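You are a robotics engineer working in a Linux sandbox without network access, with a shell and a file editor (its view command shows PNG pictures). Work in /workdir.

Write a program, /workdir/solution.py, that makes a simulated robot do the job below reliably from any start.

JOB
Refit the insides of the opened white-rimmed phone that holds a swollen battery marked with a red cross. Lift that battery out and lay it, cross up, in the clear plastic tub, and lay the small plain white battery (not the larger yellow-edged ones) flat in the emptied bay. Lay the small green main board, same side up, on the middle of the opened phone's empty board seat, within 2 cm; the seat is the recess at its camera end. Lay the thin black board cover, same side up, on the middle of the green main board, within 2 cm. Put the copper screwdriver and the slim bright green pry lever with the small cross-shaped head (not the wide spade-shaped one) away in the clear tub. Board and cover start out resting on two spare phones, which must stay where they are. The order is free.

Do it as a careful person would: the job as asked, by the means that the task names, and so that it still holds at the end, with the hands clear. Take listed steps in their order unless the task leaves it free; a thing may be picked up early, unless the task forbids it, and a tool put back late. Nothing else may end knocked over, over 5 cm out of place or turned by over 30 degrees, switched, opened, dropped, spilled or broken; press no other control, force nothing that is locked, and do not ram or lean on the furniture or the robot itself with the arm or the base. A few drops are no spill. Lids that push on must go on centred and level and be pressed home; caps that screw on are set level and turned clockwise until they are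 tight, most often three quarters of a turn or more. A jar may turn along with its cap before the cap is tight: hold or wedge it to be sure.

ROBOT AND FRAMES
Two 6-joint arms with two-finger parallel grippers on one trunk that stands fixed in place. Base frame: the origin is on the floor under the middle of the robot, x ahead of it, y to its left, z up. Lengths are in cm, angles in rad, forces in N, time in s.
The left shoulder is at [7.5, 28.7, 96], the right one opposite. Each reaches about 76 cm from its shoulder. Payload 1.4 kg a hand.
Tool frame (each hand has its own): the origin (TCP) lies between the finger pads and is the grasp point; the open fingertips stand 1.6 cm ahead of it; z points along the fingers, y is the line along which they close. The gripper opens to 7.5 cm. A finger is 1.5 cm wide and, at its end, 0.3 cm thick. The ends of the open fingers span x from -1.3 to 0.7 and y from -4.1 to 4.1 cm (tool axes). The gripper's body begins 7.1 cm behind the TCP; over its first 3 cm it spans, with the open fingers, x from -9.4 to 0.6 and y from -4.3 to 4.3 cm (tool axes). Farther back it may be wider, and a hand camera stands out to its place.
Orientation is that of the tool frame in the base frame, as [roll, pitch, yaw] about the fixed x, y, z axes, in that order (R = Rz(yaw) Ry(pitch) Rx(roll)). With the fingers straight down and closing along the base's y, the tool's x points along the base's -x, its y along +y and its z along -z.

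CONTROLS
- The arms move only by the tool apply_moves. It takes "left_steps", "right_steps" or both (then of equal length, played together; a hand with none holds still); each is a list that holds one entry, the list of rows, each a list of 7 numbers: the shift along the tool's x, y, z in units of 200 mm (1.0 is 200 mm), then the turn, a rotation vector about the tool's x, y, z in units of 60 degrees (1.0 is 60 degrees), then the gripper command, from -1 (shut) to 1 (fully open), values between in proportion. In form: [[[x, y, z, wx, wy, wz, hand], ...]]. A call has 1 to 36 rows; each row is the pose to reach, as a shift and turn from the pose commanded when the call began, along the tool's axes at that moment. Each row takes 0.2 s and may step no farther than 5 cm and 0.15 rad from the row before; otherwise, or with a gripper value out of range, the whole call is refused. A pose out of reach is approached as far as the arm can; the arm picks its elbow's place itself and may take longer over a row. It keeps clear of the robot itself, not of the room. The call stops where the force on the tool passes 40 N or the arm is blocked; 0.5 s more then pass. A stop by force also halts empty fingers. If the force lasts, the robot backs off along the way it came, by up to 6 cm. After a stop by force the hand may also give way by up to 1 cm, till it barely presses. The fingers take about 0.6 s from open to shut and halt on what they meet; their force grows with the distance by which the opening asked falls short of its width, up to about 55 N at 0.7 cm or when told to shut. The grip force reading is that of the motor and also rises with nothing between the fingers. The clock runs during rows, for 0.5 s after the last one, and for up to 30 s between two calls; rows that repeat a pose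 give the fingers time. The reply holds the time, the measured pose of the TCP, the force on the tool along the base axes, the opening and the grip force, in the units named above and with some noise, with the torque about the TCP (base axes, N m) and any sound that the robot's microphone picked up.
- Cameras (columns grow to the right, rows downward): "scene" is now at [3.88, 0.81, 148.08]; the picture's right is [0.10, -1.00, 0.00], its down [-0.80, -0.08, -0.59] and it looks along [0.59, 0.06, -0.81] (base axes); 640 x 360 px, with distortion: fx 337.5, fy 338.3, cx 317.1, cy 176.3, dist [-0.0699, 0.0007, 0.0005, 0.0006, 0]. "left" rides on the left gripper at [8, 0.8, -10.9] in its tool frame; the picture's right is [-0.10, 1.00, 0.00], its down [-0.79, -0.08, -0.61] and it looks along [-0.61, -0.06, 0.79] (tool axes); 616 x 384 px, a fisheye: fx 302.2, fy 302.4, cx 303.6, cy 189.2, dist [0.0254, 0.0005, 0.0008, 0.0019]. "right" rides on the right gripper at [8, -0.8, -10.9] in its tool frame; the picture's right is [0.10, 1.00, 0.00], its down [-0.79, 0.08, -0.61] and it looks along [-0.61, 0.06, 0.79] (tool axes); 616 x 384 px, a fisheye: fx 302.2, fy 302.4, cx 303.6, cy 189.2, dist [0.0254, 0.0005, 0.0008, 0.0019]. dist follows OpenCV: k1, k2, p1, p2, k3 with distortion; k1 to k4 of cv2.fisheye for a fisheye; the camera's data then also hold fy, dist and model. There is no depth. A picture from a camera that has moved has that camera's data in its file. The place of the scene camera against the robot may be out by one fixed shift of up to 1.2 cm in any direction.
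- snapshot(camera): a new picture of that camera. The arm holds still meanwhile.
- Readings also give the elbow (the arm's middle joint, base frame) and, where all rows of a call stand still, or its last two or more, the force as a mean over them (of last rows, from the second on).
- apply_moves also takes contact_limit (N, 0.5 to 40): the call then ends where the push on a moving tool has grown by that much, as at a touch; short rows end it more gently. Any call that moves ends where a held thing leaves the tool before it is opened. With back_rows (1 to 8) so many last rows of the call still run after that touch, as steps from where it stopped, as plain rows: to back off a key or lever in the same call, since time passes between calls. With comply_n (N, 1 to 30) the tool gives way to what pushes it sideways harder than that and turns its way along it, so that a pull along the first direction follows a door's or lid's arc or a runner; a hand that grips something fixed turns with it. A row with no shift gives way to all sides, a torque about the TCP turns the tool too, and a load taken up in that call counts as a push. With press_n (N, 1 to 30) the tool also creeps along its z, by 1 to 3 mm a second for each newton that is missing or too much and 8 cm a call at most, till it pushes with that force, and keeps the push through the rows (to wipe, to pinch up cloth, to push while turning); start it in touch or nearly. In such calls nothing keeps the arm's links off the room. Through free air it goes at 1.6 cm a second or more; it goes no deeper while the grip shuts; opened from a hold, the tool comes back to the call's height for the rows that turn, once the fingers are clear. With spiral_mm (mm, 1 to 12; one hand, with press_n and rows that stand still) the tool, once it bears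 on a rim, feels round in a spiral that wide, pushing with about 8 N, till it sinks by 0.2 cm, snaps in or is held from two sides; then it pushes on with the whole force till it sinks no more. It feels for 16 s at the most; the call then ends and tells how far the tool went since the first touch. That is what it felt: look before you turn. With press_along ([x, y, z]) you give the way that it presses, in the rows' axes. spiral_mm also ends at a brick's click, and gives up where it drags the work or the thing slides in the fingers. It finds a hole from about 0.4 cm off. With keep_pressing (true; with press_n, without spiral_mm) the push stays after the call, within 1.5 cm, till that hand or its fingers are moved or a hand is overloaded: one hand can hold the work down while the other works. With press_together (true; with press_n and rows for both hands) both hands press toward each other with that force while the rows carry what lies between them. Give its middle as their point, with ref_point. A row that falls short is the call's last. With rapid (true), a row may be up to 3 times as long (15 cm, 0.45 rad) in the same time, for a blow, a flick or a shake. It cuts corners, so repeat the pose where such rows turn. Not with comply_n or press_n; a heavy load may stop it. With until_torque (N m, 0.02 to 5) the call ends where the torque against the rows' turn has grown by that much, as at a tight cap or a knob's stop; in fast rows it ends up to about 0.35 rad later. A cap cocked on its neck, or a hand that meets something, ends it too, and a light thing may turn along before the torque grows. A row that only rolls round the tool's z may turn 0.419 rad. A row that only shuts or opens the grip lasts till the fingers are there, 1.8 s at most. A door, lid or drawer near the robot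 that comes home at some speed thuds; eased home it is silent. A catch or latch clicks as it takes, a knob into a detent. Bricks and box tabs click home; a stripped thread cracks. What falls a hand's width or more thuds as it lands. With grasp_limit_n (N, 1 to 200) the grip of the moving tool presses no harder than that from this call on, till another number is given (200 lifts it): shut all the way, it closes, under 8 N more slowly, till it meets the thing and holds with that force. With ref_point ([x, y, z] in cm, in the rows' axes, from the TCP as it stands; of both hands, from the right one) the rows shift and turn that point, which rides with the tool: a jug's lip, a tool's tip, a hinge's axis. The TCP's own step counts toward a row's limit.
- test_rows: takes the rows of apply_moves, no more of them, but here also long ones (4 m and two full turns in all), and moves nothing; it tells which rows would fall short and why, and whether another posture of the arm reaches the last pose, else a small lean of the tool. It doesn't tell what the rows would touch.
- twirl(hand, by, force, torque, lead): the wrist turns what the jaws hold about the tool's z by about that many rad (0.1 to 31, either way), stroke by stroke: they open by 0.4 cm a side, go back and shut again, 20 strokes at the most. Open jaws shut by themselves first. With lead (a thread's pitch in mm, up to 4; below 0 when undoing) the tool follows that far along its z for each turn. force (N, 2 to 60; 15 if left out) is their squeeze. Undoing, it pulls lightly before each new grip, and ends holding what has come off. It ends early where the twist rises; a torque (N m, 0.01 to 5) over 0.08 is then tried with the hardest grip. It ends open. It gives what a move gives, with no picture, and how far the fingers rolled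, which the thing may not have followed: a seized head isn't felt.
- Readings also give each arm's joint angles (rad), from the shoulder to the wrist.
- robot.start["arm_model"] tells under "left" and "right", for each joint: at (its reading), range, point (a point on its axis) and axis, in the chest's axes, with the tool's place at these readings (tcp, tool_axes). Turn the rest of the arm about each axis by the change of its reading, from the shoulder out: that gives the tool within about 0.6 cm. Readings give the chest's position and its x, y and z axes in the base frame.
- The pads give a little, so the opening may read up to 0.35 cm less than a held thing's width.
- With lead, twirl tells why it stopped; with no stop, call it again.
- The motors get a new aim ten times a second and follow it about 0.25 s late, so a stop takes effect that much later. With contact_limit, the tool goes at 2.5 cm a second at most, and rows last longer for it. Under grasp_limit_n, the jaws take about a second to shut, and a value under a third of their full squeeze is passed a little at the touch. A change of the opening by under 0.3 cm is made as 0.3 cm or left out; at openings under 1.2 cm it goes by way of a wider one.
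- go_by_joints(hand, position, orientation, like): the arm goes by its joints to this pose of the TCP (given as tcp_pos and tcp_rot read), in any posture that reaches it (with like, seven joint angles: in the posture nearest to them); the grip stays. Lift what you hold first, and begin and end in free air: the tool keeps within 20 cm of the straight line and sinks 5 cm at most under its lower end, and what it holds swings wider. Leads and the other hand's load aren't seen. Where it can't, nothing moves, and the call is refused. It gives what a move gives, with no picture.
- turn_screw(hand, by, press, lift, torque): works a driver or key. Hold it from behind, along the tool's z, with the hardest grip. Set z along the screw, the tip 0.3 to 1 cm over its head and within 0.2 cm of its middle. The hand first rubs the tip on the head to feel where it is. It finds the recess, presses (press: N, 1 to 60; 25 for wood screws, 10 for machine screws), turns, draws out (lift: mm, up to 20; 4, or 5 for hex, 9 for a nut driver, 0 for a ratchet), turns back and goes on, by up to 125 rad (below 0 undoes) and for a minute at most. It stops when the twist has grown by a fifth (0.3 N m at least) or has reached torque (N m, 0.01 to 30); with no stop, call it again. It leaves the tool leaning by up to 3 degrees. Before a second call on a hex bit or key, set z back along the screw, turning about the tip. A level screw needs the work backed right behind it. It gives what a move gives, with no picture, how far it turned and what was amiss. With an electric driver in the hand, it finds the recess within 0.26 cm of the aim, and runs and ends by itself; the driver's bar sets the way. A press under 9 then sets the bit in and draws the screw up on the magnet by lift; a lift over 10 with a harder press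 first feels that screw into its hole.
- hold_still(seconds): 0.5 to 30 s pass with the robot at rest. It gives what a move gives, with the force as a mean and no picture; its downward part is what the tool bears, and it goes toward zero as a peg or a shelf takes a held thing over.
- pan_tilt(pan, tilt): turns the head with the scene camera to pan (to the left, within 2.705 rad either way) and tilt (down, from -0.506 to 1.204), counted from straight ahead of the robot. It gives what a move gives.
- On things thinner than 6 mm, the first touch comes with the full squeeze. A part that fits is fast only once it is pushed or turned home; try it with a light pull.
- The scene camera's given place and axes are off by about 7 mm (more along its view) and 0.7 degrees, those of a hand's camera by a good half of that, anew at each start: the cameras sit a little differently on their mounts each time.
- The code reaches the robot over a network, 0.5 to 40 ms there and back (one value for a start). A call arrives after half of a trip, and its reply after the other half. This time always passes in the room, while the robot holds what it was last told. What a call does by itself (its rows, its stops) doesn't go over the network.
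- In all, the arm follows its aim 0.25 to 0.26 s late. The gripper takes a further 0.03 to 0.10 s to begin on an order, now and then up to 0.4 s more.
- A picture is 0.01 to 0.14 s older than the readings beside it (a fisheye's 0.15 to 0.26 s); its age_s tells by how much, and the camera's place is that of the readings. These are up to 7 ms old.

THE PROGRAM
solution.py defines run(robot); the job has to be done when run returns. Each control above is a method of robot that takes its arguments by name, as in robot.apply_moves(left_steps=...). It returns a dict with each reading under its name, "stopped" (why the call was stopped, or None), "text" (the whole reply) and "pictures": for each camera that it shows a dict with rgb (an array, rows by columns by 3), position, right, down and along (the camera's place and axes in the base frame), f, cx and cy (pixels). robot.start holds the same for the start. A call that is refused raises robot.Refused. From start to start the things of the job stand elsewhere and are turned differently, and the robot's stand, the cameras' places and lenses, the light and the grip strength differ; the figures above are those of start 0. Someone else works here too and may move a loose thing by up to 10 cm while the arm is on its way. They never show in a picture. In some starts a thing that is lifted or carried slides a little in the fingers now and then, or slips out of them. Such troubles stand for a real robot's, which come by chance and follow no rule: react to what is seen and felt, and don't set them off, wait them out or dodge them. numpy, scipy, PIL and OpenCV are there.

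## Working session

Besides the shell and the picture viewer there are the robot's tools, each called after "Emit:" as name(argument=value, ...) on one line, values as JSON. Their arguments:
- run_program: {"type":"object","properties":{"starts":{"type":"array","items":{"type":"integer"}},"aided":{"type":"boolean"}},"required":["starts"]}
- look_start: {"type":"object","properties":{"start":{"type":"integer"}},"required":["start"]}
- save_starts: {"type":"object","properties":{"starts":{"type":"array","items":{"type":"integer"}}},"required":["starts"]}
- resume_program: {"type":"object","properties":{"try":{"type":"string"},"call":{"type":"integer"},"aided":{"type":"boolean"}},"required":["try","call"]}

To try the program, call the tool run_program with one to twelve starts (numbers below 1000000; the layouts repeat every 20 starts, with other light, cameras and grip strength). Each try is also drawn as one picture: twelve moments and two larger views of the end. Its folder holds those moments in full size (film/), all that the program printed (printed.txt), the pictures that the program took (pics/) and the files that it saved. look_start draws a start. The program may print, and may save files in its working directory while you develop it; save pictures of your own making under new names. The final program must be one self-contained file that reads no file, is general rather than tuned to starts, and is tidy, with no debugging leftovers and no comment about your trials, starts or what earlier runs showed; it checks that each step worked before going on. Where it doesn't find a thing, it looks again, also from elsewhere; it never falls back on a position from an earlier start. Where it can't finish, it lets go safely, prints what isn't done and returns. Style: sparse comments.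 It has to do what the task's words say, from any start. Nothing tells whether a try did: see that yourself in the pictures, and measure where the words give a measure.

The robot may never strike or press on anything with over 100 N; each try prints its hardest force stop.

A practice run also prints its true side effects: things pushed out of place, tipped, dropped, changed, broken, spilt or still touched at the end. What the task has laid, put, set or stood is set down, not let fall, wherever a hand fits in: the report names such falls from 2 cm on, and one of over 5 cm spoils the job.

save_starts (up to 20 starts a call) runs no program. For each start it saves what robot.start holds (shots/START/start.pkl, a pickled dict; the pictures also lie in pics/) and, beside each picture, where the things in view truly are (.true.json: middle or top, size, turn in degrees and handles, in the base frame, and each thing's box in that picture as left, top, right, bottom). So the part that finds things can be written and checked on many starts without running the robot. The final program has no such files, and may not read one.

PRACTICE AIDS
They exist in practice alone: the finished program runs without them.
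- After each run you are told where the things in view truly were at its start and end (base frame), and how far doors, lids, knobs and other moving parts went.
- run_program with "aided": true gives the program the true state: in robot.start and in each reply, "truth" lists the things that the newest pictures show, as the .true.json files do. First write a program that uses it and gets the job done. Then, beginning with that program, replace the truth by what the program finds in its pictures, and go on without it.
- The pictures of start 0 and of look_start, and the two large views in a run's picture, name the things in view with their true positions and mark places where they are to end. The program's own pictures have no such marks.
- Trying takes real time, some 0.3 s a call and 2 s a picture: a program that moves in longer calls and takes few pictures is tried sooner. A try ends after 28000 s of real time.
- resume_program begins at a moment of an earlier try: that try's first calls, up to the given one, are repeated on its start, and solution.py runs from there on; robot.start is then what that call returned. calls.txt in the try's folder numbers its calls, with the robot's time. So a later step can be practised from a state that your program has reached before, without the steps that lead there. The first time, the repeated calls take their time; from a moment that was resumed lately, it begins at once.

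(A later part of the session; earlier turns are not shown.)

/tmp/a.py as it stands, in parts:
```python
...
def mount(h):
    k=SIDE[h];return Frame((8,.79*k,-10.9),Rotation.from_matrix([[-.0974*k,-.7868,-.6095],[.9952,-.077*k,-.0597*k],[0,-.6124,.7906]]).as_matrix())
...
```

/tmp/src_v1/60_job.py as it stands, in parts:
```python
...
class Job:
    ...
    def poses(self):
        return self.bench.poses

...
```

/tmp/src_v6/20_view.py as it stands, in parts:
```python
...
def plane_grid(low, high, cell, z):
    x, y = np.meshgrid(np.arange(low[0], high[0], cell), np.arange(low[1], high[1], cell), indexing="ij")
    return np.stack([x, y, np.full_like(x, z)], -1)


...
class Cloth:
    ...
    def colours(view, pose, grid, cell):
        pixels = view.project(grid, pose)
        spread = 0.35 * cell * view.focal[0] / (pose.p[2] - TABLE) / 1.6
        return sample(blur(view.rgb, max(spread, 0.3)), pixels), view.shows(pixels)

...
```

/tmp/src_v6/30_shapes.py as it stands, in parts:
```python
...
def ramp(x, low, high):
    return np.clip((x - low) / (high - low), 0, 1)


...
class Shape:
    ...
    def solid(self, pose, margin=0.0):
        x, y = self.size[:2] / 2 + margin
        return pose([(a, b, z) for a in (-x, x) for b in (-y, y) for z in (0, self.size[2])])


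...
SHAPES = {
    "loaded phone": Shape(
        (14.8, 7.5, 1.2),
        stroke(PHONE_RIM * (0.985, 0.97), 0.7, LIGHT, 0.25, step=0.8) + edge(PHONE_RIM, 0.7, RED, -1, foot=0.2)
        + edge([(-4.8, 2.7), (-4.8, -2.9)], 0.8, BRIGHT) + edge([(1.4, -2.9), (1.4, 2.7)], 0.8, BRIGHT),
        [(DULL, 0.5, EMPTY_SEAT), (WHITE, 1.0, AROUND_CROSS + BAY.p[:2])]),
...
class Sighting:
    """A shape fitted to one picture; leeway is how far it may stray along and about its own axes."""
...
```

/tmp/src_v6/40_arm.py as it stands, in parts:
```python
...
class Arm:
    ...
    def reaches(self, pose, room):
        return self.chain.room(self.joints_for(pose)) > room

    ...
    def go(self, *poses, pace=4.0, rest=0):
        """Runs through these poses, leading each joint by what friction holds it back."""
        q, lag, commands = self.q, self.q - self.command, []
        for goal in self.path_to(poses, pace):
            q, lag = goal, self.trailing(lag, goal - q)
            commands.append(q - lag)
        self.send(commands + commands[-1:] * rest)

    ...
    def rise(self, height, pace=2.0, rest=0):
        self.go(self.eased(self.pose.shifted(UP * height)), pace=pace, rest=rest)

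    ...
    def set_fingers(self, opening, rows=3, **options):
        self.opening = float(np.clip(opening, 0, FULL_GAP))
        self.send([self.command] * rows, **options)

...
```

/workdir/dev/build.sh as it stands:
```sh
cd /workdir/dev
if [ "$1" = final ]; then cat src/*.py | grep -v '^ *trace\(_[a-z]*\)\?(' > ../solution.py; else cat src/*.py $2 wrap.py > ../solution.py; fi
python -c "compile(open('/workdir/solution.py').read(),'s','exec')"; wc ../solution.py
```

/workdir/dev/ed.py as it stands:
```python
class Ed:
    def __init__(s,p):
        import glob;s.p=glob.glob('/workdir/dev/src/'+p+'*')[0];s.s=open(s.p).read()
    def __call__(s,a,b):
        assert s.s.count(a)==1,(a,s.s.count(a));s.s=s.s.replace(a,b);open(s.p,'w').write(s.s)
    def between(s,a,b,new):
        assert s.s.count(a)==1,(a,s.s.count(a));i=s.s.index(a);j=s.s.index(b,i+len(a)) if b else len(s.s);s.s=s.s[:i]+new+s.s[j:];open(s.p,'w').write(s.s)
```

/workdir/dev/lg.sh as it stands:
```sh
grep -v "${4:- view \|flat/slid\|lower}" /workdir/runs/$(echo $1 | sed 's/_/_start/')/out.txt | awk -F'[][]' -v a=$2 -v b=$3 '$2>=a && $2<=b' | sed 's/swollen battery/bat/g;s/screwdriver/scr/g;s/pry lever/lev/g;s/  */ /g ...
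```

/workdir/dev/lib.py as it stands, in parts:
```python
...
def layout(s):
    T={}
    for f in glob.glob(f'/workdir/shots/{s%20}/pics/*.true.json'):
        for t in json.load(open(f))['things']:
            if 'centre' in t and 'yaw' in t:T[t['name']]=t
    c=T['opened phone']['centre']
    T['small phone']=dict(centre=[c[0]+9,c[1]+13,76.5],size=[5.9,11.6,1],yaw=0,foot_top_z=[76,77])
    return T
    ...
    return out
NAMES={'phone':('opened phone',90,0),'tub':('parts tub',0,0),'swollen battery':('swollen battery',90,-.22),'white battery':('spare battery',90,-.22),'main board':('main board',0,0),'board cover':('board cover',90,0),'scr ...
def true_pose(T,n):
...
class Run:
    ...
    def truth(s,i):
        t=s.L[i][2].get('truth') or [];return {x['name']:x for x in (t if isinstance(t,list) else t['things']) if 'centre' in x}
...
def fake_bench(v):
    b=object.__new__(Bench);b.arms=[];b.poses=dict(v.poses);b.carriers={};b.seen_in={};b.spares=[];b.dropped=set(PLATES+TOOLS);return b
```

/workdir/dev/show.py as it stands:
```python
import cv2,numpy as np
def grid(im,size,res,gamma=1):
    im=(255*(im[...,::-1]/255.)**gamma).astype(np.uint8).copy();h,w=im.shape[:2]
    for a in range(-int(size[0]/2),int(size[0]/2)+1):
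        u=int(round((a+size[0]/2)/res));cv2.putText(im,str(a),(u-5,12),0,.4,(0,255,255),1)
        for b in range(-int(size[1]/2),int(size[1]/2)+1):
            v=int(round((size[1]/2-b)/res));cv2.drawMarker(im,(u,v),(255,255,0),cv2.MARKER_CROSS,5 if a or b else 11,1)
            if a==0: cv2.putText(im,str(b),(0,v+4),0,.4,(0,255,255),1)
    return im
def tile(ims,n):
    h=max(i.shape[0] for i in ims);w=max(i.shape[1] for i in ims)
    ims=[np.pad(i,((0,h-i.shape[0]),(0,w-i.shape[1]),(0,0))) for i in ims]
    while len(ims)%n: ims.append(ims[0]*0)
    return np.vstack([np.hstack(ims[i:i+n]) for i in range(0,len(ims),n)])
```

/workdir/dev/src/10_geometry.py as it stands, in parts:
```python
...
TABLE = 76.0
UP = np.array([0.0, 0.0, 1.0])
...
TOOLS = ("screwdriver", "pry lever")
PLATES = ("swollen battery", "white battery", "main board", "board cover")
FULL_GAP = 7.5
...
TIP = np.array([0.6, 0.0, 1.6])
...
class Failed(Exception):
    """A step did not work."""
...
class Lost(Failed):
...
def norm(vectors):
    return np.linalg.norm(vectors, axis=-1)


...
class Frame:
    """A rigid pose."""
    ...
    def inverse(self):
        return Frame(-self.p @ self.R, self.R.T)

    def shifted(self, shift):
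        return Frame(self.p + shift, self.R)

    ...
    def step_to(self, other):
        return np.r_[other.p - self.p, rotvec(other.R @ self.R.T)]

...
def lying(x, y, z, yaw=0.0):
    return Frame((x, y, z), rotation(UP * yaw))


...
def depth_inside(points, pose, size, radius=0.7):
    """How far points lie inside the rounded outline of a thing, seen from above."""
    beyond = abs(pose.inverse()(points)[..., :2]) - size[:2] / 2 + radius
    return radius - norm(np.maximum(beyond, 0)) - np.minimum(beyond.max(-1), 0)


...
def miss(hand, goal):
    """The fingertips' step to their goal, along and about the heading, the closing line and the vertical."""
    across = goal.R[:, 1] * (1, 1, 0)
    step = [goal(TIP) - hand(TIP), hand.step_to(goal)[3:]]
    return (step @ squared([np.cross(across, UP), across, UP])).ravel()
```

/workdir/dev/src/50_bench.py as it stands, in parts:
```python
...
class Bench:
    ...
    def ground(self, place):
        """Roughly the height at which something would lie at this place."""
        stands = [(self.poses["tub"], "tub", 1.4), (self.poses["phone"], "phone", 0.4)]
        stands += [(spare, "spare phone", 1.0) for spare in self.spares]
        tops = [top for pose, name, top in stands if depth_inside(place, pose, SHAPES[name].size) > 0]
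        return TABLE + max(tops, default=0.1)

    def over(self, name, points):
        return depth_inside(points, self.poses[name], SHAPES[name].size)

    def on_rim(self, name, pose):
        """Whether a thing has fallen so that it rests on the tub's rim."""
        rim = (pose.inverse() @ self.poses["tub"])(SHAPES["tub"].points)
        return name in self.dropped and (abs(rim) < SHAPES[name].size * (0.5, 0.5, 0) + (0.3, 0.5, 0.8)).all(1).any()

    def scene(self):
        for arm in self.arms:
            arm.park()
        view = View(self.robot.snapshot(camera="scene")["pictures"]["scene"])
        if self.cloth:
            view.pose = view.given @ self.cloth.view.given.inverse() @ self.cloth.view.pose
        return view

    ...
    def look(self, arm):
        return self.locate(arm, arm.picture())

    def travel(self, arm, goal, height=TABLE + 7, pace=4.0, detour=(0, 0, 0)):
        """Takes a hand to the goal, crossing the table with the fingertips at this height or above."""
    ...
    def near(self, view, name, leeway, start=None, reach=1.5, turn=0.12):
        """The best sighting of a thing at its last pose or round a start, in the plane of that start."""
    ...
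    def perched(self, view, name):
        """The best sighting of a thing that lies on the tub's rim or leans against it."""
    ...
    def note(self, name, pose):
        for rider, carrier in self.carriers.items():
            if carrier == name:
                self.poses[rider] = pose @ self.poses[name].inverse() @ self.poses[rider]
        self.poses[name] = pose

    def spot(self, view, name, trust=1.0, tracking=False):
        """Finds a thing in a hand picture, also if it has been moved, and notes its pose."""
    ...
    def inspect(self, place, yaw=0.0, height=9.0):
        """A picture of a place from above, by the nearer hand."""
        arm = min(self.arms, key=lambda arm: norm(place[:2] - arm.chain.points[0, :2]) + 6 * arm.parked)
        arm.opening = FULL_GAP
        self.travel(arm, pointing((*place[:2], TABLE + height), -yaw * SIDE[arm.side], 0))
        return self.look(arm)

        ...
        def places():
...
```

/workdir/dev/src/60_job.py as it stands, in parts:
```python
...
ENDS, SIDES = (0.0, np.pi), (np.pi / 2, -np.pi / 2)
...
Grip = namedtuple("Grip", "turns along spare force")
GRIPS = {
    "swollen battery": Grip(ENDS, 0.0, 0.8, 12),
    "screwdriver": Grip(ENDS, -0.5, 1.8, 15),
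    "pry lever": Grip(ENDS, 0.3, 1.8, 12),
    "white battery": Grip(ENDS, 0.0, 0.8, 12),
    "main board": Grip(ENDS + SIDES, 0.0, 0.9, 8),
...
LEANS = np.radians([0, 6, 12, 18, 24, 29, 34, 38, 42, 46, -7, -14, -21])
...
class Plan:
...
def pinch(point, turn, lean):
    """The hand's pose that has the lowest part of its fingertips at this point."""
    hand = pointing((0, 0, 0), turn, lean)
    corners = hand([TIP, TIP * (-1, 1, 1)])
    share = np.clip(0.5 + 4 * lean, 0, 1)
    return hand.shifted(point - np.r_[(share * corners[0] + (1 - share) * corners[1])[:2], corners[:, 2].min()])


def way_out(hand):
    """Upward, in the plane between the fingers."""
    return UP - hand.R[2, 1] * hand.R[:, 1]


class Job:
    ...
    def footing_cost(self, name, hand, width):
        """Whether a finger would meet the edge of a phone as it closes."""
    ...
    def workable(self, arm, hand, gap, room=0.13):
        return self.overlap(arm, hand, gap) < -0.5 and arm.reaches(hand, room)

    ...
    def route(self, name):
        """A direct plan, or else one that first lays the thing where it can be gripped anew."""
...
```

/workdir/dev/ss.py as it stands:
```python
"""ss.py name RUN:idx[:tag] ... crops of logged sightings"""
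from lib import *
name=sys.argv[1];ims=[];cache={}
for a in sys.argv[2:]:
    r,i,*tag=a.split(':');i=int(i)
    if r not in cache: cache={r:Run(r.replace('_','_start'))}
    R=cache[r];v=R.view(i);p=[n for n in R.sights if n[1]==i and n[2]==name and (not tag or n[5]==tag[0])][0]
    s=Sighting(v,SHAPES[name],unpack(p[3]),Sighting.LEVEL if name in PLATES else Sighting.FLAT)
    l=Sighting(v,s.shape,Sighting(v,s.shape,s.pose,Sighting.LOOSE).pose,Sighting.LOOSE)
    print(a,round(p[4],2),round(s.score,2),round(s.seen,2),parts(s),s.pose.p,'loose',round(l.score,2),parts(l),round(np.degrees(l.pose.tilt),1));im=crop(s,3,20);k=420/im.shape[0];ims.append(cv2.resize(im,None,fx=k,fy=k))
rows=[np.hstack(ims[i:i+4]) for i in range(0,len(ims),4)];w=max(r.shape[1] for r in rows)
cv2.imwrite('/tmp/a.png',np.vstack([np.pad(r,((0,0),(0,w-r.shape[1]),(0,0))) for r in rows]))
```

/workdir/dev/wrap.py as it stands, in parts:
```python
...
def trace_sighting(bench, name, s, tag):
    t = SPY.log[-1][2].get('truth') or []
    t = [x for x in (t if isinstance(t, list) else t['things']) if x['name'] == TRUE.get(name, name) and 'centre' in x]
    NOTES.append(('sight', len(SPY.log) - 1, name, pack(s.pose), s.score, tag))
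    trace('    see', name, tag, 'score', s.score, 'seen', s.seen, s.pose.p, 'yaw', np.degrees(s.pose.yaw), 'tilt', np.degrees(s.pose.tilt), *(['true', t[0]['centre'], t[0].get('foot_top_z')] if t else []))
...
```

View /tmp/a.png

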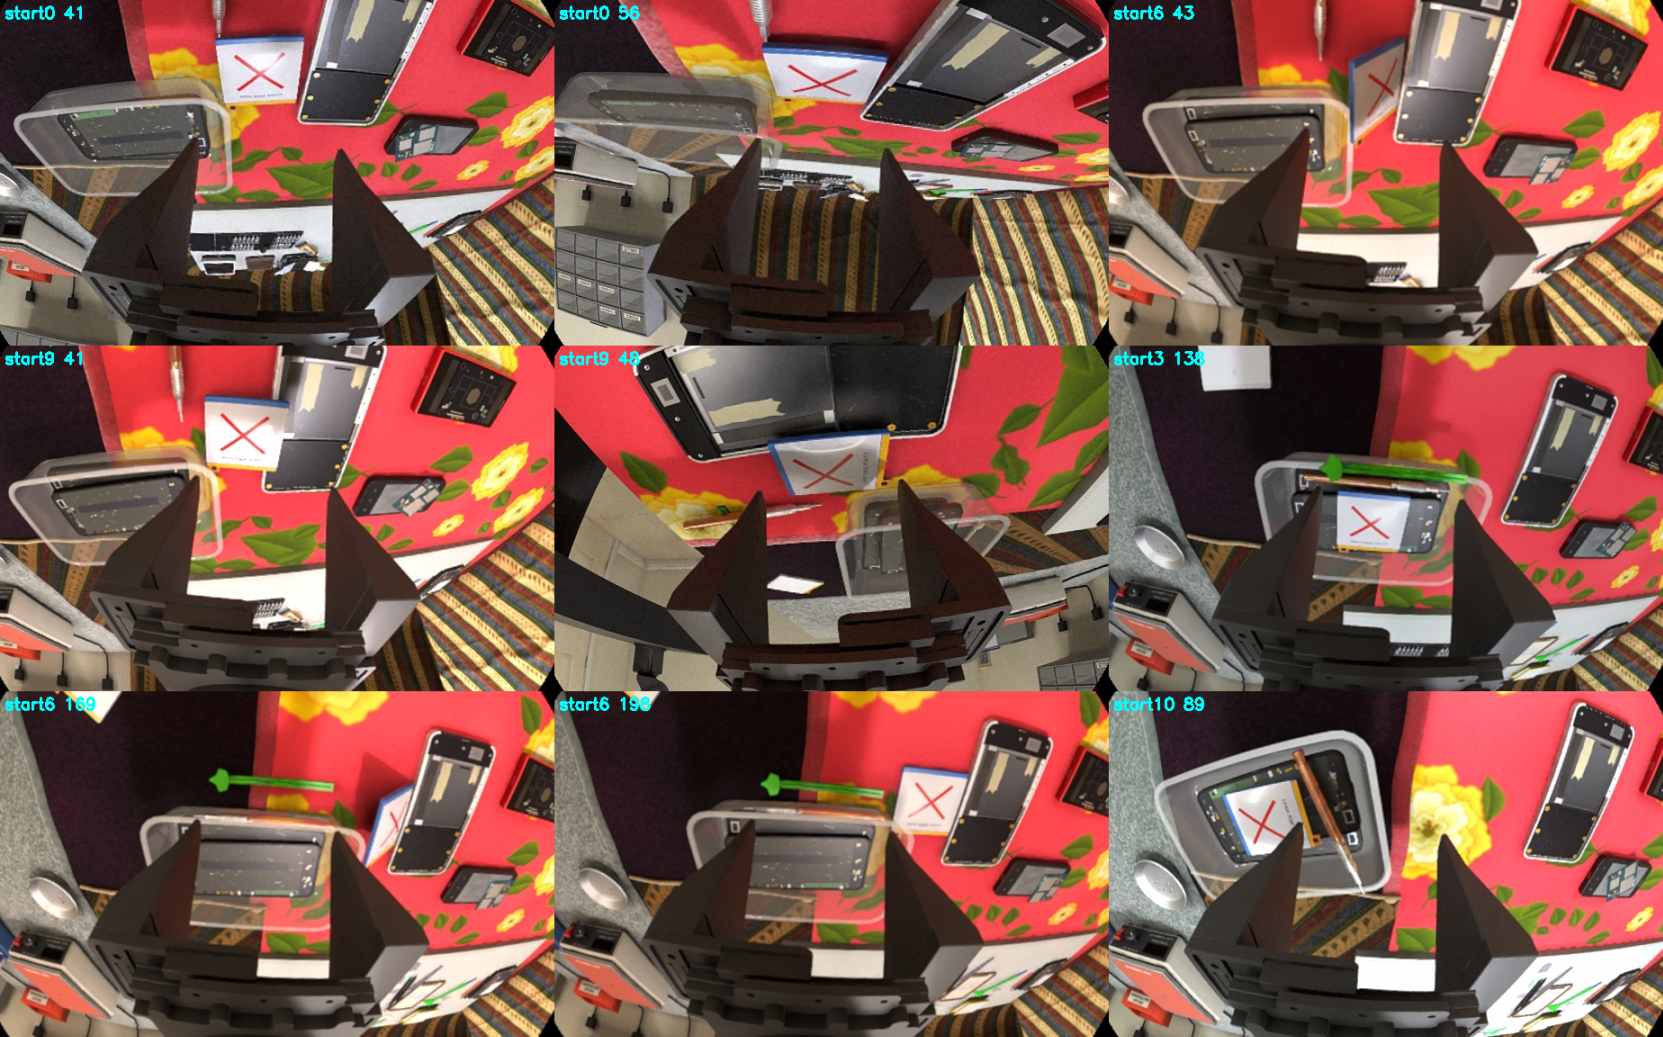

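```bash
cd /workdir/dev; sh lg.sh 019_6 81 105 | head -16; echo; sh lg.sh 019_0 249 291 ' view \|flat/slid\|wide\| rim' | cut -c1-110| head -24; echo; sh lg.sh 019_6 169 183 | head -12; python ss.py screwdriver 019_6:87 019_6:90 019_6:94 2>&1 | tail -4
```

```text
[81] END bat False [-10.4 -5.8 2.5] [0. 5.1]
[81] ===== scr
[81] plan scr right 0.58 lean -0.0 width 0.75 tub [0. 3.9 1.85] 3.14
[85] see scr near 0.6 seen 1.0 [46.3 -9.58 76.1 ] yaw -0.57 tilt 0.0 true [45.6, -10.0, 76.5] [75.7, 77.4]
[88] see scr near 0.44 seen 1.0 [46.4 -9.59 76.1 ] yaw -0.36 tilt 0.0 true [45.6, -10.0, 76.5] [75.7, 77.4]
[88] hover [ 0.1 0.14 -0.25 0.06 0.23 0.08]
[91] see scr near 0.1 seen 1.0 [45.7 -9.58 76.1 ] yaw -0.45 tilt 0.0 true [45.6, -10.0, 76.5] [75.7, 77.4]
[91] see scr wide 0.18 seen 0.71 [36.22 1.47 76.1 ] yaw -90.25 tilt 0.0 true [45.6, -10.0, 76.5] [75.7, 77.4]
[91] TROUBLE scr the scr is not where it was
[94] see scr near 0.53 seen 1.0 [46.24 -9.59 76.1 ] yaw -0.4 tilt 0.0 true [45.6, -10.0, 76.5] [75.7, 77.4]
[94] FOUND scr [ 6.05 12.55 0.1 ] 0.0 False true [ -6. -12.4 0.5] [-0.3 1.4]
[94] plan scr right 0.48 lean -0.0 width 0.75 tub [0. 3.9 1.85] 3.14
[96] see scr near 0.42 seen 1.0 [46.59 -9.58 76.1 ] yaw -0.65 tilt 0.0 true [45.6, -10.0, 76.5] [75.7, 77.4]
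[96] see scr wide 0.42 seen 1.0 [46.6 -9.58 76.1 ] yaw -0.66 tilt 0.0 true [45.6, -10.0, 76.5] [75.7, 77.4]
[99] see scr near 0.37 seen 1.0 [45.69 -9.58 76.1 ] yaw -0.22 tilt 0.0 true [45.6, -10.0, 76.5] [75.7, 77.4]
[99] hover [-0.83 -0.05 -0.1 0.14 0.07 0.51]

[249] see lev near 0.52 seen 1.0 [ 55.72 -22.41 77.4 ] yaw -86.99 tilt 0.0 true [56.9, -22.1, 76.2] [75.9, 76.
[249] FOUND lev [2.2 7.92 1.4 ] 0.0 False true [1.87 7.23 0.2 ] [-0.1 0.5]
[249] plan lev right 2.6 lean 0.0 width 0.7 tub [0. 3.3 1.85] 3.14
[251] see tub near 0.77 seen 0.6 [ 63.59 -24.73 76. ] yaw 89.12 tilt 0.0 true [64.1, -24.1, 78.0] [76.0, 80.0]
[251] see lev near 0.82 seen 1.0 [ 56.43 -22.81 76.1 ] yaw -86.24 tilt 0.0 true [56.9, -22.1, 76.2] [75.9, 76.
[251] plan lev right 3.67 lean 0.0 width 0.7 tub [0. 3.9 1.85] 3.14
[253] see tub near 0.72 seen 0.6 [ 63.64 -24.69 76. ] yaw 88.93 tilt 0.0 true [64.1, -24.1, 78.0] [76.0, 80.0]
[253] see lev near 0.71 seen 1.0 [ 56.49 -22.81 76.1 ] yaw -86.5 tilt 0.0 true [56.9, -22.1, 76.2] [75.9, 76.5
[256] see lev near 0.69 seen 1.0 [ 56.34 -22.92 76.1 ] yaw -86.55 tilt 0.0 true [56.9, -22.1, 76.2] [75.9, 76.
[256] hover [-0.14 -0.21 -0.06 -0.68 0.08 -0.18]
[257] lower 0.4 [ 0.01 -0.05 -0.56 -0.45 -0.16 0.24]
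[258] lower 1.0 [-0.01 -0.04 -0.53 -0.29 -0.33 0.14]
[259] see lev near 0.63 seen 1.0 [ 56.34 -22.92 76.1 ] yaw -86.66 tilt 0.0 true [56.9, -22.1, 76.2] [75.9, 76.
[259] touch [-0.03 -0.04 -0.57 -0.25 -0.3 -0.01] tip [ 56.35 -23.79 76.67]
[260] !! apply_moves stopped in row 1 (right hand): the force on the tool passed its limit {}
[260] TROUBLE lev the right arm stopped short: stopped in row 1 (right hand): the force on the tool passed its
[266] see lev near 0.66 seen 1.0 [ 57.57 -22.63 76.1 ] yaw -89.44 tilt 0.0 true [58.0, -22.1, 76.2] [75.9, 76.
[266] FOUND lev [1.94 6.11 0.1 ] 0.0 False true [1.89 6.13 0.2 ] [-0.1 0.5]
[266] plan lev right 8.59 lean 5.4 width 0.7 tub [0. 3.9 1.85] 3.14
[268] see tub near 0.74 seen 0.59 [ 63.66 -24.67 76. ] yaw 89.48 tilt 0.0 true [64.1, -24.1, 78.0] [76.0, 80.1
[268] see lev near 0.53 seen 1.0 [ 57.02 -23.04 77.4 ] yaw -89.78 tilt 0.0 true [58.0, -22.1, 76.2] [75.9, 76.
[281] see lev near 0.68 seen 1.0 [ 57.48 -22.81 76.1 ] yaw -89.53 tilt 0.0 true [58.0, -22.1, 76.2] [75.9, 76.
[281] hover [-0.19 -1.39 -1.96 -1.46 0.05 -0.09]
[286] TROUBLE lev the right arm stopped short: None

[169] see lev near 0.68 seen 1.0 [ 51.06 -14.52 76.1 ] yaw -89.02 tilt 0.0 true [50.4, -14.8, 76.2] [76.0, 76.5]
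[169] FOUND lev [1.13 7.72 0.1 ] 0.0 False true [-1.2 -7.6 0.2] [0. 0.5]
[169] plan lev right 2.36 lean 5.81 width 0.7 tub [ 0. -3.9 1.85] 3.14
[171] see tub near 0.74 seen 0.81 [ 58.73 -15.67 76. ] yaw 90.14 tilt 0.0 true [58.0, -16.0, 78.0] [76.0, 80.0]
[171] see lev near 0.74 seen 1.0 [ 51.07 -14.52 76.1 ] yaw -89.11 tilt 0.0 true [50.4, -14.8, 76.2] [76.0, 76.5]
[174] see lev near 0.75 seen 0.98 [ 51.11 -14.61 76.1 ] yaw -89.35 tilt 0.0 true [50.4, -14.8, 76.2] [76.0, 76.5]
[174] hover [ 0.17 0.25 0.06 0.41 0.17 -0.08]
[177] see lev near 0.73 seen 1.0 [ 51.15 -14.57 76.1 ] yaw -89.22 tilt 0.0 true [50.4, -14.8, 76.2] [76.0, 76.5]
[177] touch [ 0.13 0.1 -0.35 0.39 -0.14 0.02] tip [ 51.05 -14.65 76.45]
[179] gripped 0.07
[179] TROUBLE lev the fingers missed the lev
[183] see lev near 0.72 seen 1.0 [ 51.84 -14.4 76.1 ] yaw -88.79 tilt 0.0 true [51.2, -14.7, 76.2] [76.0, 76.5]
  File "/workdir/dev/lib.py", line 61, in view
    n=s.views[i];v=View(s.L[i][2]['pictures'][n[2]]);v=v.without(gripper_solids(n[5]),4,unpack(n[4]));v.pose=unpack(n[3]);v.gap=n[5];v.mount=unpack(n[4]);v.load=unpack(n[8]);v.poses={k:unpack(p) for k,p in n[7].items()};return v
      ~~~~~~~^^^
KeyError: 87
```

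```bash
cd /workdir/dev; python ss.py screwdriver 019_6:85 019_6:88 019_6:91 019_6:99 2>&1 | tail -4;  sh lg.sh 019_6 100 135 | grep 'near\|grip' | cut -c1-70 | head -20
```

```text
019_6:85 0.6 0.55 1.0 [0.58, 1.0, 0.99, 0.97] [46.3  -9.59 76.1 ] loose 0.59 [0.61, 1.0, 0.99, 0.97] 5.3
019_6:88 0.44 0.44 1.0 [0.55, 0.93, 0.94, 0.91] [46.41 -9.59 76.1 ] loose 0.5 [0.58, 0.97, 0.94, 0.95] 6.7
019_6:91 0.1 0.09 1.0 [0.57, 0.21, 0.95, 0.77] [45.7  -9.57 76.1 ] loose 0.06 [0.6, 0.12, 0.94, 0.88] 0.8
019_6:99 0.37 0.36 1.0 [0.52, 0.93, 0.95, 0.8] [45.7  -9.63 76.1 ] loose 0.33 [0.59, 0.72, 0.91, 0.86] 1.8
[102] see scr near 0.14 seen 1.0 [45.7 -9.57 76.1 ] yaw -0.36 tilt 0.0
[105] see scr near 0.61 seen 1.0 [46.31 -9.59 76.1 ] yaw -0.58 tilt 0.
[107] see scr near 0.54 seen 1.0 [46.3 -9.61 76.1 ] yaw -0.44 tilt 0.0
[110] see scr near 0.45 seen 1.0 [45.7 -9.62 76.1 ] yaw -0.65 tilt 0.0
[113] see scr near 0.19 seen 1.0 [45.7 -9.63 76.1 ] yaw -0.99 tilt 0.0
[116] see scr near 0.56 seen 1.0 [46.27 -9.6 76.1 ] yaw -0.46 tilt 0.0
[118] see scr near 0.58 seen 1.0 [46.3 -9.6 76.1] yaw -0.47 tilt 0.0 t
[121] see scr near 0.35 seen 1.0 [45.69 -9.6 76.1 ] yaw -0.47 tilt 0.0
[124] see scr near 0.21 seen 1.0 [45.71 -9.58 76.1 ] yaw -0.65 tilt 0.
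[126] gripped 0.66
```

View /tmp/a.png

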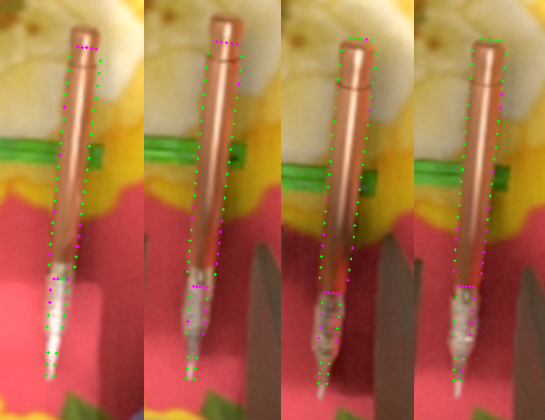

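```bash
cd /workdir/dev; cat > e1.py <<'EOF'
from ed import Ed
e=Ed('30')
e('''        self.score = np.average(self.marks, weights=np.where(shown, 1, 0.1))
''','''        self.score = self.outline = np.average(self.marks, weights=np.where(shown, 1, 0.1))
''')
e('''TUB_FILL = 1.7
''','''TUB_FILL = 1.7
# How far the tub's rim stands out over its foot.
TUB_FLARE = 1.1
TUB_WALL = np.vstack([SHAPES_TUB_PLACEHOLDER])
''')
e('''TUB_WALL = np.vstack([SHAPES_TUB_PLACEHOLDER])
''','')
e('''def gradients(rgb):''','''TUB_WALL = np.vstack([SHAPES["tub"].points - UP * depth for depth in np.arange(0, 4, 0.75)])


def gradients(rgb):''')
e('''}


TUB_WALL''','''}
TUB_WALL''')
e=Ed('40')
e('''            sag += (goal''','''            if k > 1 and norm(miss(self.pose, pose)[:3]) > 1.2:
                raise Failed(f"something holds up the {self.side} hand")
            sag += (goal''')
e('''                self.rise(TABLE + 10 - self.pose(TIP)[2], pace=4.0)
''','''                with suppress(Failed):
                    self.rise(TABLE + 10 - self.pose(TIP)[2], pace=4.0)
''')
e=Ed('50')
e.between('''        stands = [(self.poses["tub"]''','''    def over(''','''        stands = [(self.poses["phone"], "phone", 0.4)] + [(spare, "spare phone", 1.0) for spare in self.spares]
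        tops = [top for pose, name, top in stands if depth_inside(place, pose, SHAPES[name].size) > 0]
        return TABLE + (1.4 if self.over("tub", place) > TUB_FLARE else max(tops, default=0.1))

''')
e('''        inside = self.over("tub", corners) - 0.5
        through = min(inside.max(), -inside.min()) if name in self.dropped else 0
        floating = abs(pose.p[2] - self.ground(pose.p)) - 3 * pose.tilt if name in PLATES else 0
''','''        inside = self.over("tub", corners) - TUB_FLARE
        through = min(inside.max(), -inside.min()) if name in self.dropped else 0
        floating = abs(pose.p[2] - self.ground(pose.p)) - 3 * pose.tilt
''')
e.between('''    def spot(self''','''    def leads(self''','''    def spot(self, view, name, trust=1.0, tracking=False):
        """Finds a thing in a hand picture, also if it has been moved, and notes its pose."""
        sure, last, merit = self.SURE[name], self.poses[name], partial(self.merit, name)
        level, loose = (Sighting.LEVEL, Sighting.LOOSE) if name in PLATES else (Sighting.FLAT, Sighting.FLAT)
        flat = lying(*last.p[:2], self.ground(last.p) if name in PLATES + TOOLS else TABLE, last.yaw)
        tumbled = name in self.dropped and self.over("tub", last.p) > -12
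        askew = [self.near(view, name, loose)] if last.tilt > 0.1 or self.on_rim(name, last) else []
        self.poses[name] = Frame(last.p, flat.R) if name in PLATES else flat
        found = max(askew + [self.near(view, name, level, flat)], key=merit)
        trace_sighting(self, name, found, "near")
        if merit(found) < (0.6 if tracking else np.inf if tumbled else 1.3) * sure:
            heights = {flat.p[2], TABLE + 0.1, TABLE + 1.4} if name in TOOLS else {flat.p[2]}
            others = [self.near(view, name, level, lying(*last.p[:2], z), 11, np.pi) for z in heights]
            for other in others + ([self.perched(view, name)] if tumbled else []):
                trace_sighting(self, name, other, "wide" if other in others else "rim")
                whole = other.seen > 0.75 or name not in PLATES + TOOLS
                if whole and merit(other) > max(sure, 1.1 * merit(found)):
                    found = other
        # Close to the hand, reflections and shade may spoil the colours.
        if max(merit(found), 0.5 * found.outline * tracking) < trust * sure:
            self.poses[name] = last
            raise Lost(name)
        self.note(name, found.pose)
        self.seen_in[name] = view
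        return found.pose

''')
e.between('''        def places():''','''        raise Failed(f"the {name} is nowhere''','''        def stations():
            for step in [(0, 0, 0)] + [(0, 8, 0), (0, -8, 0)] * (name in self.dropped):
                yield known, step, 0.0
            for lead in self.leads(name, [self.scene()])[:3]:
                yield lead.pose, 0, 0.0
            yield known, 0, 0.9
            for place in plane_grid(self.area[0] + 9, self.area[1] - 4, 16.0, TABLE).reshape(-1, 3):
                yield Frame(place), 0, 0.0

        known = self.poses[name]
        for guess, step, yaw in stations():
            with suppress(Failed):
                view = self.inspect(guess.p + step, yaw)
                self.follow_tub(view, name)
                self.poses[name] = guess
                return self.spot(view, name)
            self.poses[name] = known
''')
e('''    def leads(self''','''    def follow_tub(self, view, name):
        """Notes where the tub stands, if this thing has fallen close to it."""
        if name in self.dropped and self.over("tub", self.poses[name].p) > -7:
            with suppress(Lost):
                self.spot(view, "tub", trust=0.7)

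    def leads(self''')
e=Ed('60')
e('''        self.misses = Counter()
''','''        self.misses = defaultdict(list)
''')
e('''        inside = self.over("tub", SHAPES[name].solid(pose)).min() > 0.1
''','''        inside = self.over("tub", SHAPES[name].solid(pose)).min() > 0.1 and self.over("tub", pose.p) > TUB_FLARE
''')
e.between('''    def footing_cost(self''','''    def workable(self''','''    def footing_cost(self, name, hand, width):
        """Whether a finger would meet the edge of a phone as it closes, or land on a phone beside the thing."""
        phones = [(spare, SHAPES["spare phone"].size) for spare in self.bench.spares]
        cost = 0.0
        for (phone, size), sign in product(phones + [(self.poses["phone"], SHAPES["phone"].size)], (-1, 1)):
            tips = hand([[(x, sign * gap / 2, 1.6) for x in (0, 0.6)] for gap in (width, width + GRIPS[name].spare)])
            shut, wide = depth_inside(tips, phone, size).max(1)
            cost += 2 * ramp(shut, -0.4, -0.1) * ramp(wide, 0.35, 0.1)
            if depth_inside(hand.p, phone, size) < 0:
                cost += 3 * ramp(wide, -0.5, -0.2) * ramp(TABLE + size[2] - tips[..., 2].min(), 0.1, 0.3)
        return cost

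    def overlap(self, arm, hand, gap):
        """How far the tub's wall would reach into the gripper as it comes down to this pose."""
        wall = (hand.inverse() @ self.poses["tub"])(TUB_WALL)
        x, y, back = wall[:, 0], wall[:, 1], TIP[2] - wall[:, 2]
        fingers = np.min([back, TIP[0] - x, x + 0.7 + 0.9 * back, gap / 2 + 0.1 + 0.3 * back - abs(y)], axis=0)
        return max(fingers.max(), 3.5 - norm(wall - arm.mount.p).min())

''')
e.between('''    def grasps(self''','''        can_pick = {}''','''    def sidestep(self, name, arm, pose, grasp, width):
        """The level step away from the tub that lets the open hand and the thing pass its rim, or None.

        Coming in from there may edge the tub aside a little, which a thing that rests on the tub does not allow.
        """
        hand, gap = pose @ grasp, width + GRIPS[name].spare
        if self.bench.on_rim(name, pose) or self.over("tub", pose.p) > TUB_FLARE:
            return np.zeros(3) if self.overlap(arm, hand, gap) < 0.45 else None
        away = self.over("tub", pose.p - np.eye(3)) - self.over("tub", pose.p + np.eye(3))
        for step in np.outer(np.arange(0, 4.1, 0.5), away / norm(away)):
            if self.overlap(arm, hand.shifted(step), gap) < -0.5:
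                if self.over("tub", pose(SHAPES[name].points) + step).max() < 0:
                    return step
        return None

    def grasps(self, name, pose):
        """The ways to pinch a thing, as cost, hand and width; a fallen thing may need more of them."""
        grip, size = GRIPS[name], SHAPES[name].size
        turns, shifts = grip.turns, (0, -1, 1) if name == "main board" else (0,)
        if name in self.bench.dropped:
            turns, shifts = (ENDS, (0, -1.5, 1.5)) if name in TOOLS else (ENDS + SIDES, (0, -1, 1))
        for turn, lean, shift in product(turns, LEANS, shifts):
            width = {"pry lever": 0.7}.get(name, size[int(turn in ENDS)])
            grasp = pinch((grip.along + shift * np.cos(turn), shift * np.sin(turn), 0), turn, lean)
            hand = pose @ grasp
            slant, bank = -np.arcsin(hand.R[2, :2])
            if LEANS.min() - 0.1 < slant < LEANS.max() + 0.1 and abs(bank) < 0.6:
                cost = sum((4 if angle > 0 else 10) * angle ** 2 for angle in (lean, slant)) + 12 * bank ** 2
                cost += 0.4 * abs(shift) + 2 * (turn not in grip.turns) + self.footing_cost(name, hand, width)
                for missed in self.misses[name]:
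                    cost += abs(missed.R[:, 1] @ hand.R[:, 1]) + 0.7 * ramp(norm(missed.step_to(hand)[3:]), 0.6, 0)
                yield cost, grasp, width

    def plan(self, name, pose, goals, limit=np.inf):
        """The cheapest way to take a thing from this pose to one of the goals, or None."""
        options = []
        for (cost, grasp, width), arm in product(self.grasps(name, pose), self.bench.arms):
            step = self.sidestep(name, arm, pose, grasp, width) if cost < limit else None
            if step is not None:
                cost += 1.2 * norm(step) + 0.01 * norm(pose.p - arm.chain.points[0]) + 0.1 * arm.parked
                options += [Plan(cost + goal.cost, arm, grasp, width, pose, step, goal) for goal in goals]
''')
e('''    source: Frame
''','''    source: Frame
    sidestep: np.ndarray
''')
e('''def way_out(hand):
    """Upward, in the plane between the fingers."""
    return UP - hand.R[2, 1] * hand.R[:, 1]


''','')
e.between('''            arm, expected, gap = plan.arm''','''            plan = self.route(name)
        raise''','''            arm, expected = plan.arm, self.poses[name]
            arm.opening = FULL_GAP
            bench.travel(arm, (expected @ plan.grasp).shifted(UP * 5 + plan.sidestep))
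            view = bench.look(arm)
            bench.follow_tub(view, name)
            pose = bench.spot(view, name, trust=0.75 if name in bench.seen_in else 1)
            change = expected.step_to(pose)
            if norm(change[:3]) < 2 and norm(change[3:]) < 0.15 and arm.reaches(pose @ plan.grasp, 0.06):
                plan.sidestep = self.sidestep(name, arm, pose, plan.grasp, plan.width)
                if plan.sidestep is not None:
                    return plan
''')
e('''        arm.set_fingers(plan.width + grip.spare)
''','''        self.misses[name].append(goal)
        arm.opening = min(plan.width + grip.spare, FULL_GAP)
        if self.over("tub", pose.p) > -8:
            arm.set_fingers(arm.opening)
            arm.go(goal.shifted(UP * height + plan.sidestep), pace=1.0, rest=2)
''')
e('''            self.misses[name, plan.width] += 1
            raise Failed(f"the fingers missed the {name}")
''','''            raise Failed(f"the fingers missed the {name}")
        self.misses[name].pop()
''')
e('''arm.pose.shifted(4 * way_out(arm.pose) - 2.8 * UP)''','''arm.pose.shifted(UP * 1.2 + plan.sidestep)''')
e('''0.8 if attempt < 3 else 1.5''','''1.5 if attempt > 2 or unreachable else 0.8''')
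e('''Grip(ENDS, -0.5, 1.8, 15)''','''Grip(ENDS, -0.5, 1.5, 15)''')
e('''Grip(ENDS, 0.3, 1.8, 12)''','''Grip(ENDS, 0.3, 1.5, 12)''')
e=Ed('10')
e('Counter, namedtuple','defaultdict, namedtuple')
EOF
python e1.py; sh build.sh dev exp6.py; cat > t.py <<'EOF'
from lib import *
import re
T={'swollen battery':'swollen battery','screwdriver':'screwdriver','pry lever':'pry lever'}
for a in sys.argv[1:]:
    r,i,n=a.split(':');i=int(i);name=[k for k in T if n in k][0]
    R=Run(r.replace('_','_start'));v=R.view(i);b=fake_bench(v);t=time.time();L=[]
    import lib;lib.trace_sighting=lambda b,n,s,tag:L.append('%s %.2f/%.2f z%.1f t%d'%(tag,s.score,b.merit(n,s),s.pose.p[2]-76,np.degrees(s.pose.tilt))) if n!='tub' else 0
    b.follow_tub(v,name)
    try:p=b.spot(v,name)
    except Lost:p=Frame()
    tr=R.truth(i)
    print(a,(b.poses['tub'].inverse()@p).p,round(np.degrees(p.tilt)),b.on_rim(name,p),np.array(tr[name]['foot_top_z'])-76,'|',' | '.join(L))
EOF
(python t.py 019_3:138:lever 019_10:89:screw 019_4:141:lever 019_4:96:screw 019_6:148:screw 019_6:214:lever > o0 &  python t.py 019_5:134:lever 019_8:142:lever 019_9:200:lever 019_9:115:screw 019_11:141:lever 019_0:249:lever > o1; wait); cat o0 o1
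```

```text
 1752 10593 86088 ../solution.py
019_3:138:lever [0.65 4.57 1.4 ] 0 False [4.  4.5] | near 0.26/0.17 z0.1 t0 | wide 0.50/0.32 z0.1 t0 | wide 0.59/0.53 z1.4 t0 | rim 0.64/0.58 z4.0 t5
019_10:89:screw [5.48 0.01 4.27] 5 True [1.6 4.6] | near 0.03/0.02 z0.1 t0 | wide 0.21/0.13 z0.1 t0 | wide 0.31/0.31 z1.4 t0 | rim 0.72/0.65 z4.3 t5
019_4:141:lever [1.76 9.19 2.46] 26 True [-0.3  5.1] | near 0.39/0.27 z0.1 t0 | wide 0.53/0.53 z0.1 t0 | wide 0.58/0.37 z1.4 t0 | rim 0.72/0.72 z2.5 t25
019_4:96:screw [ 2.33 10.07  0.1 ] 0 False [-0.1  0.9] | near 0.04/0.03 z0.1 t0 | wide 0.71/0.71 z0.1 t0 | wide 0.70/0.45 z1.4 t0 | rim 0.60/0.60 z0.6 t41
019_6:148:screw [0.4  4.69 1.4 ] 0 False [0.2 1.6] | near 0.50/0.32 z0.1 t0 | wide 0.50/0.32 z0.1 t0 | wide 0.43/0.43 z1.4 t0 | rim 0.26/0.24 z4.0 t5
019_6:214:lever [1.55 6.46 0.1 ] 0 False [0.  0.5] | near 0.67/0.67 z0.1 t0 | wide 0.62/0.62 z0.1 t0 | wide 0.39/0.25 z1.4 t0 | rim 0.31/0.31 z2.6 t41
019_5:134:lever [1.32 3.32 1.4 ] 0 False [1.6 2.2] | near 0.01/0.01 z1.4 t0 | wide 0.72/0.46 z0.1 t0 | wide 0.62/0.62 z1.4 t0 | rim 0.60/0.58 z3.0 t30
019_8:142:lever [0.14 4.53 3.12] 31 False [1.  1.5] | near 0.04/0.02 z0.1 t0 | wide 0.66/0.42 z0.1 t0 | wide 0.50/0.50 z1.4 t0 | rim 0.60/0.55 z3.1 t30
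019_9:200:lever [0.27 6.1  0.1 ] 0 False [-0.1  0.5] | near 0.68/0.68 z0.1 t0 | wide 0.71/0.71 z0.1 t0 | wide 0.42/0.27 z1.4 t0 | rim 0.30/0.29 z2.7 t41
019_9:115:screw [0.94 8.35 0.1 ] 0 False [-0.1  0.9] | near 0.72/0.72 z0.1 t0 | wide 0.73/0.73 z0.1 t0 | wide 0.77/0.49 z1.4 t0 | rim 0.74/0.74 z1.6 t41
019_11:141:lever [-0.7   3.47  1.4 ] 0 False [1.  1.5] | near 0.02/0.01 z0.1 t0 | wide 0.69/0.44 z0.1 t0 | wide 0.60/0.60 z1.4 t0 | rim 0.47/0.46 z2.8 t36
019_0:249:lever [1.77 7.17 0.1 ] 0 False [-0.1  0.5] | near 0.67/0.67 z0.1 t0 | wide 0.70/0.70 z0.1 t0 | wide 0.51/0.33 z1.4 t0 | rim 0.43/0.43 z2.2 t36
```

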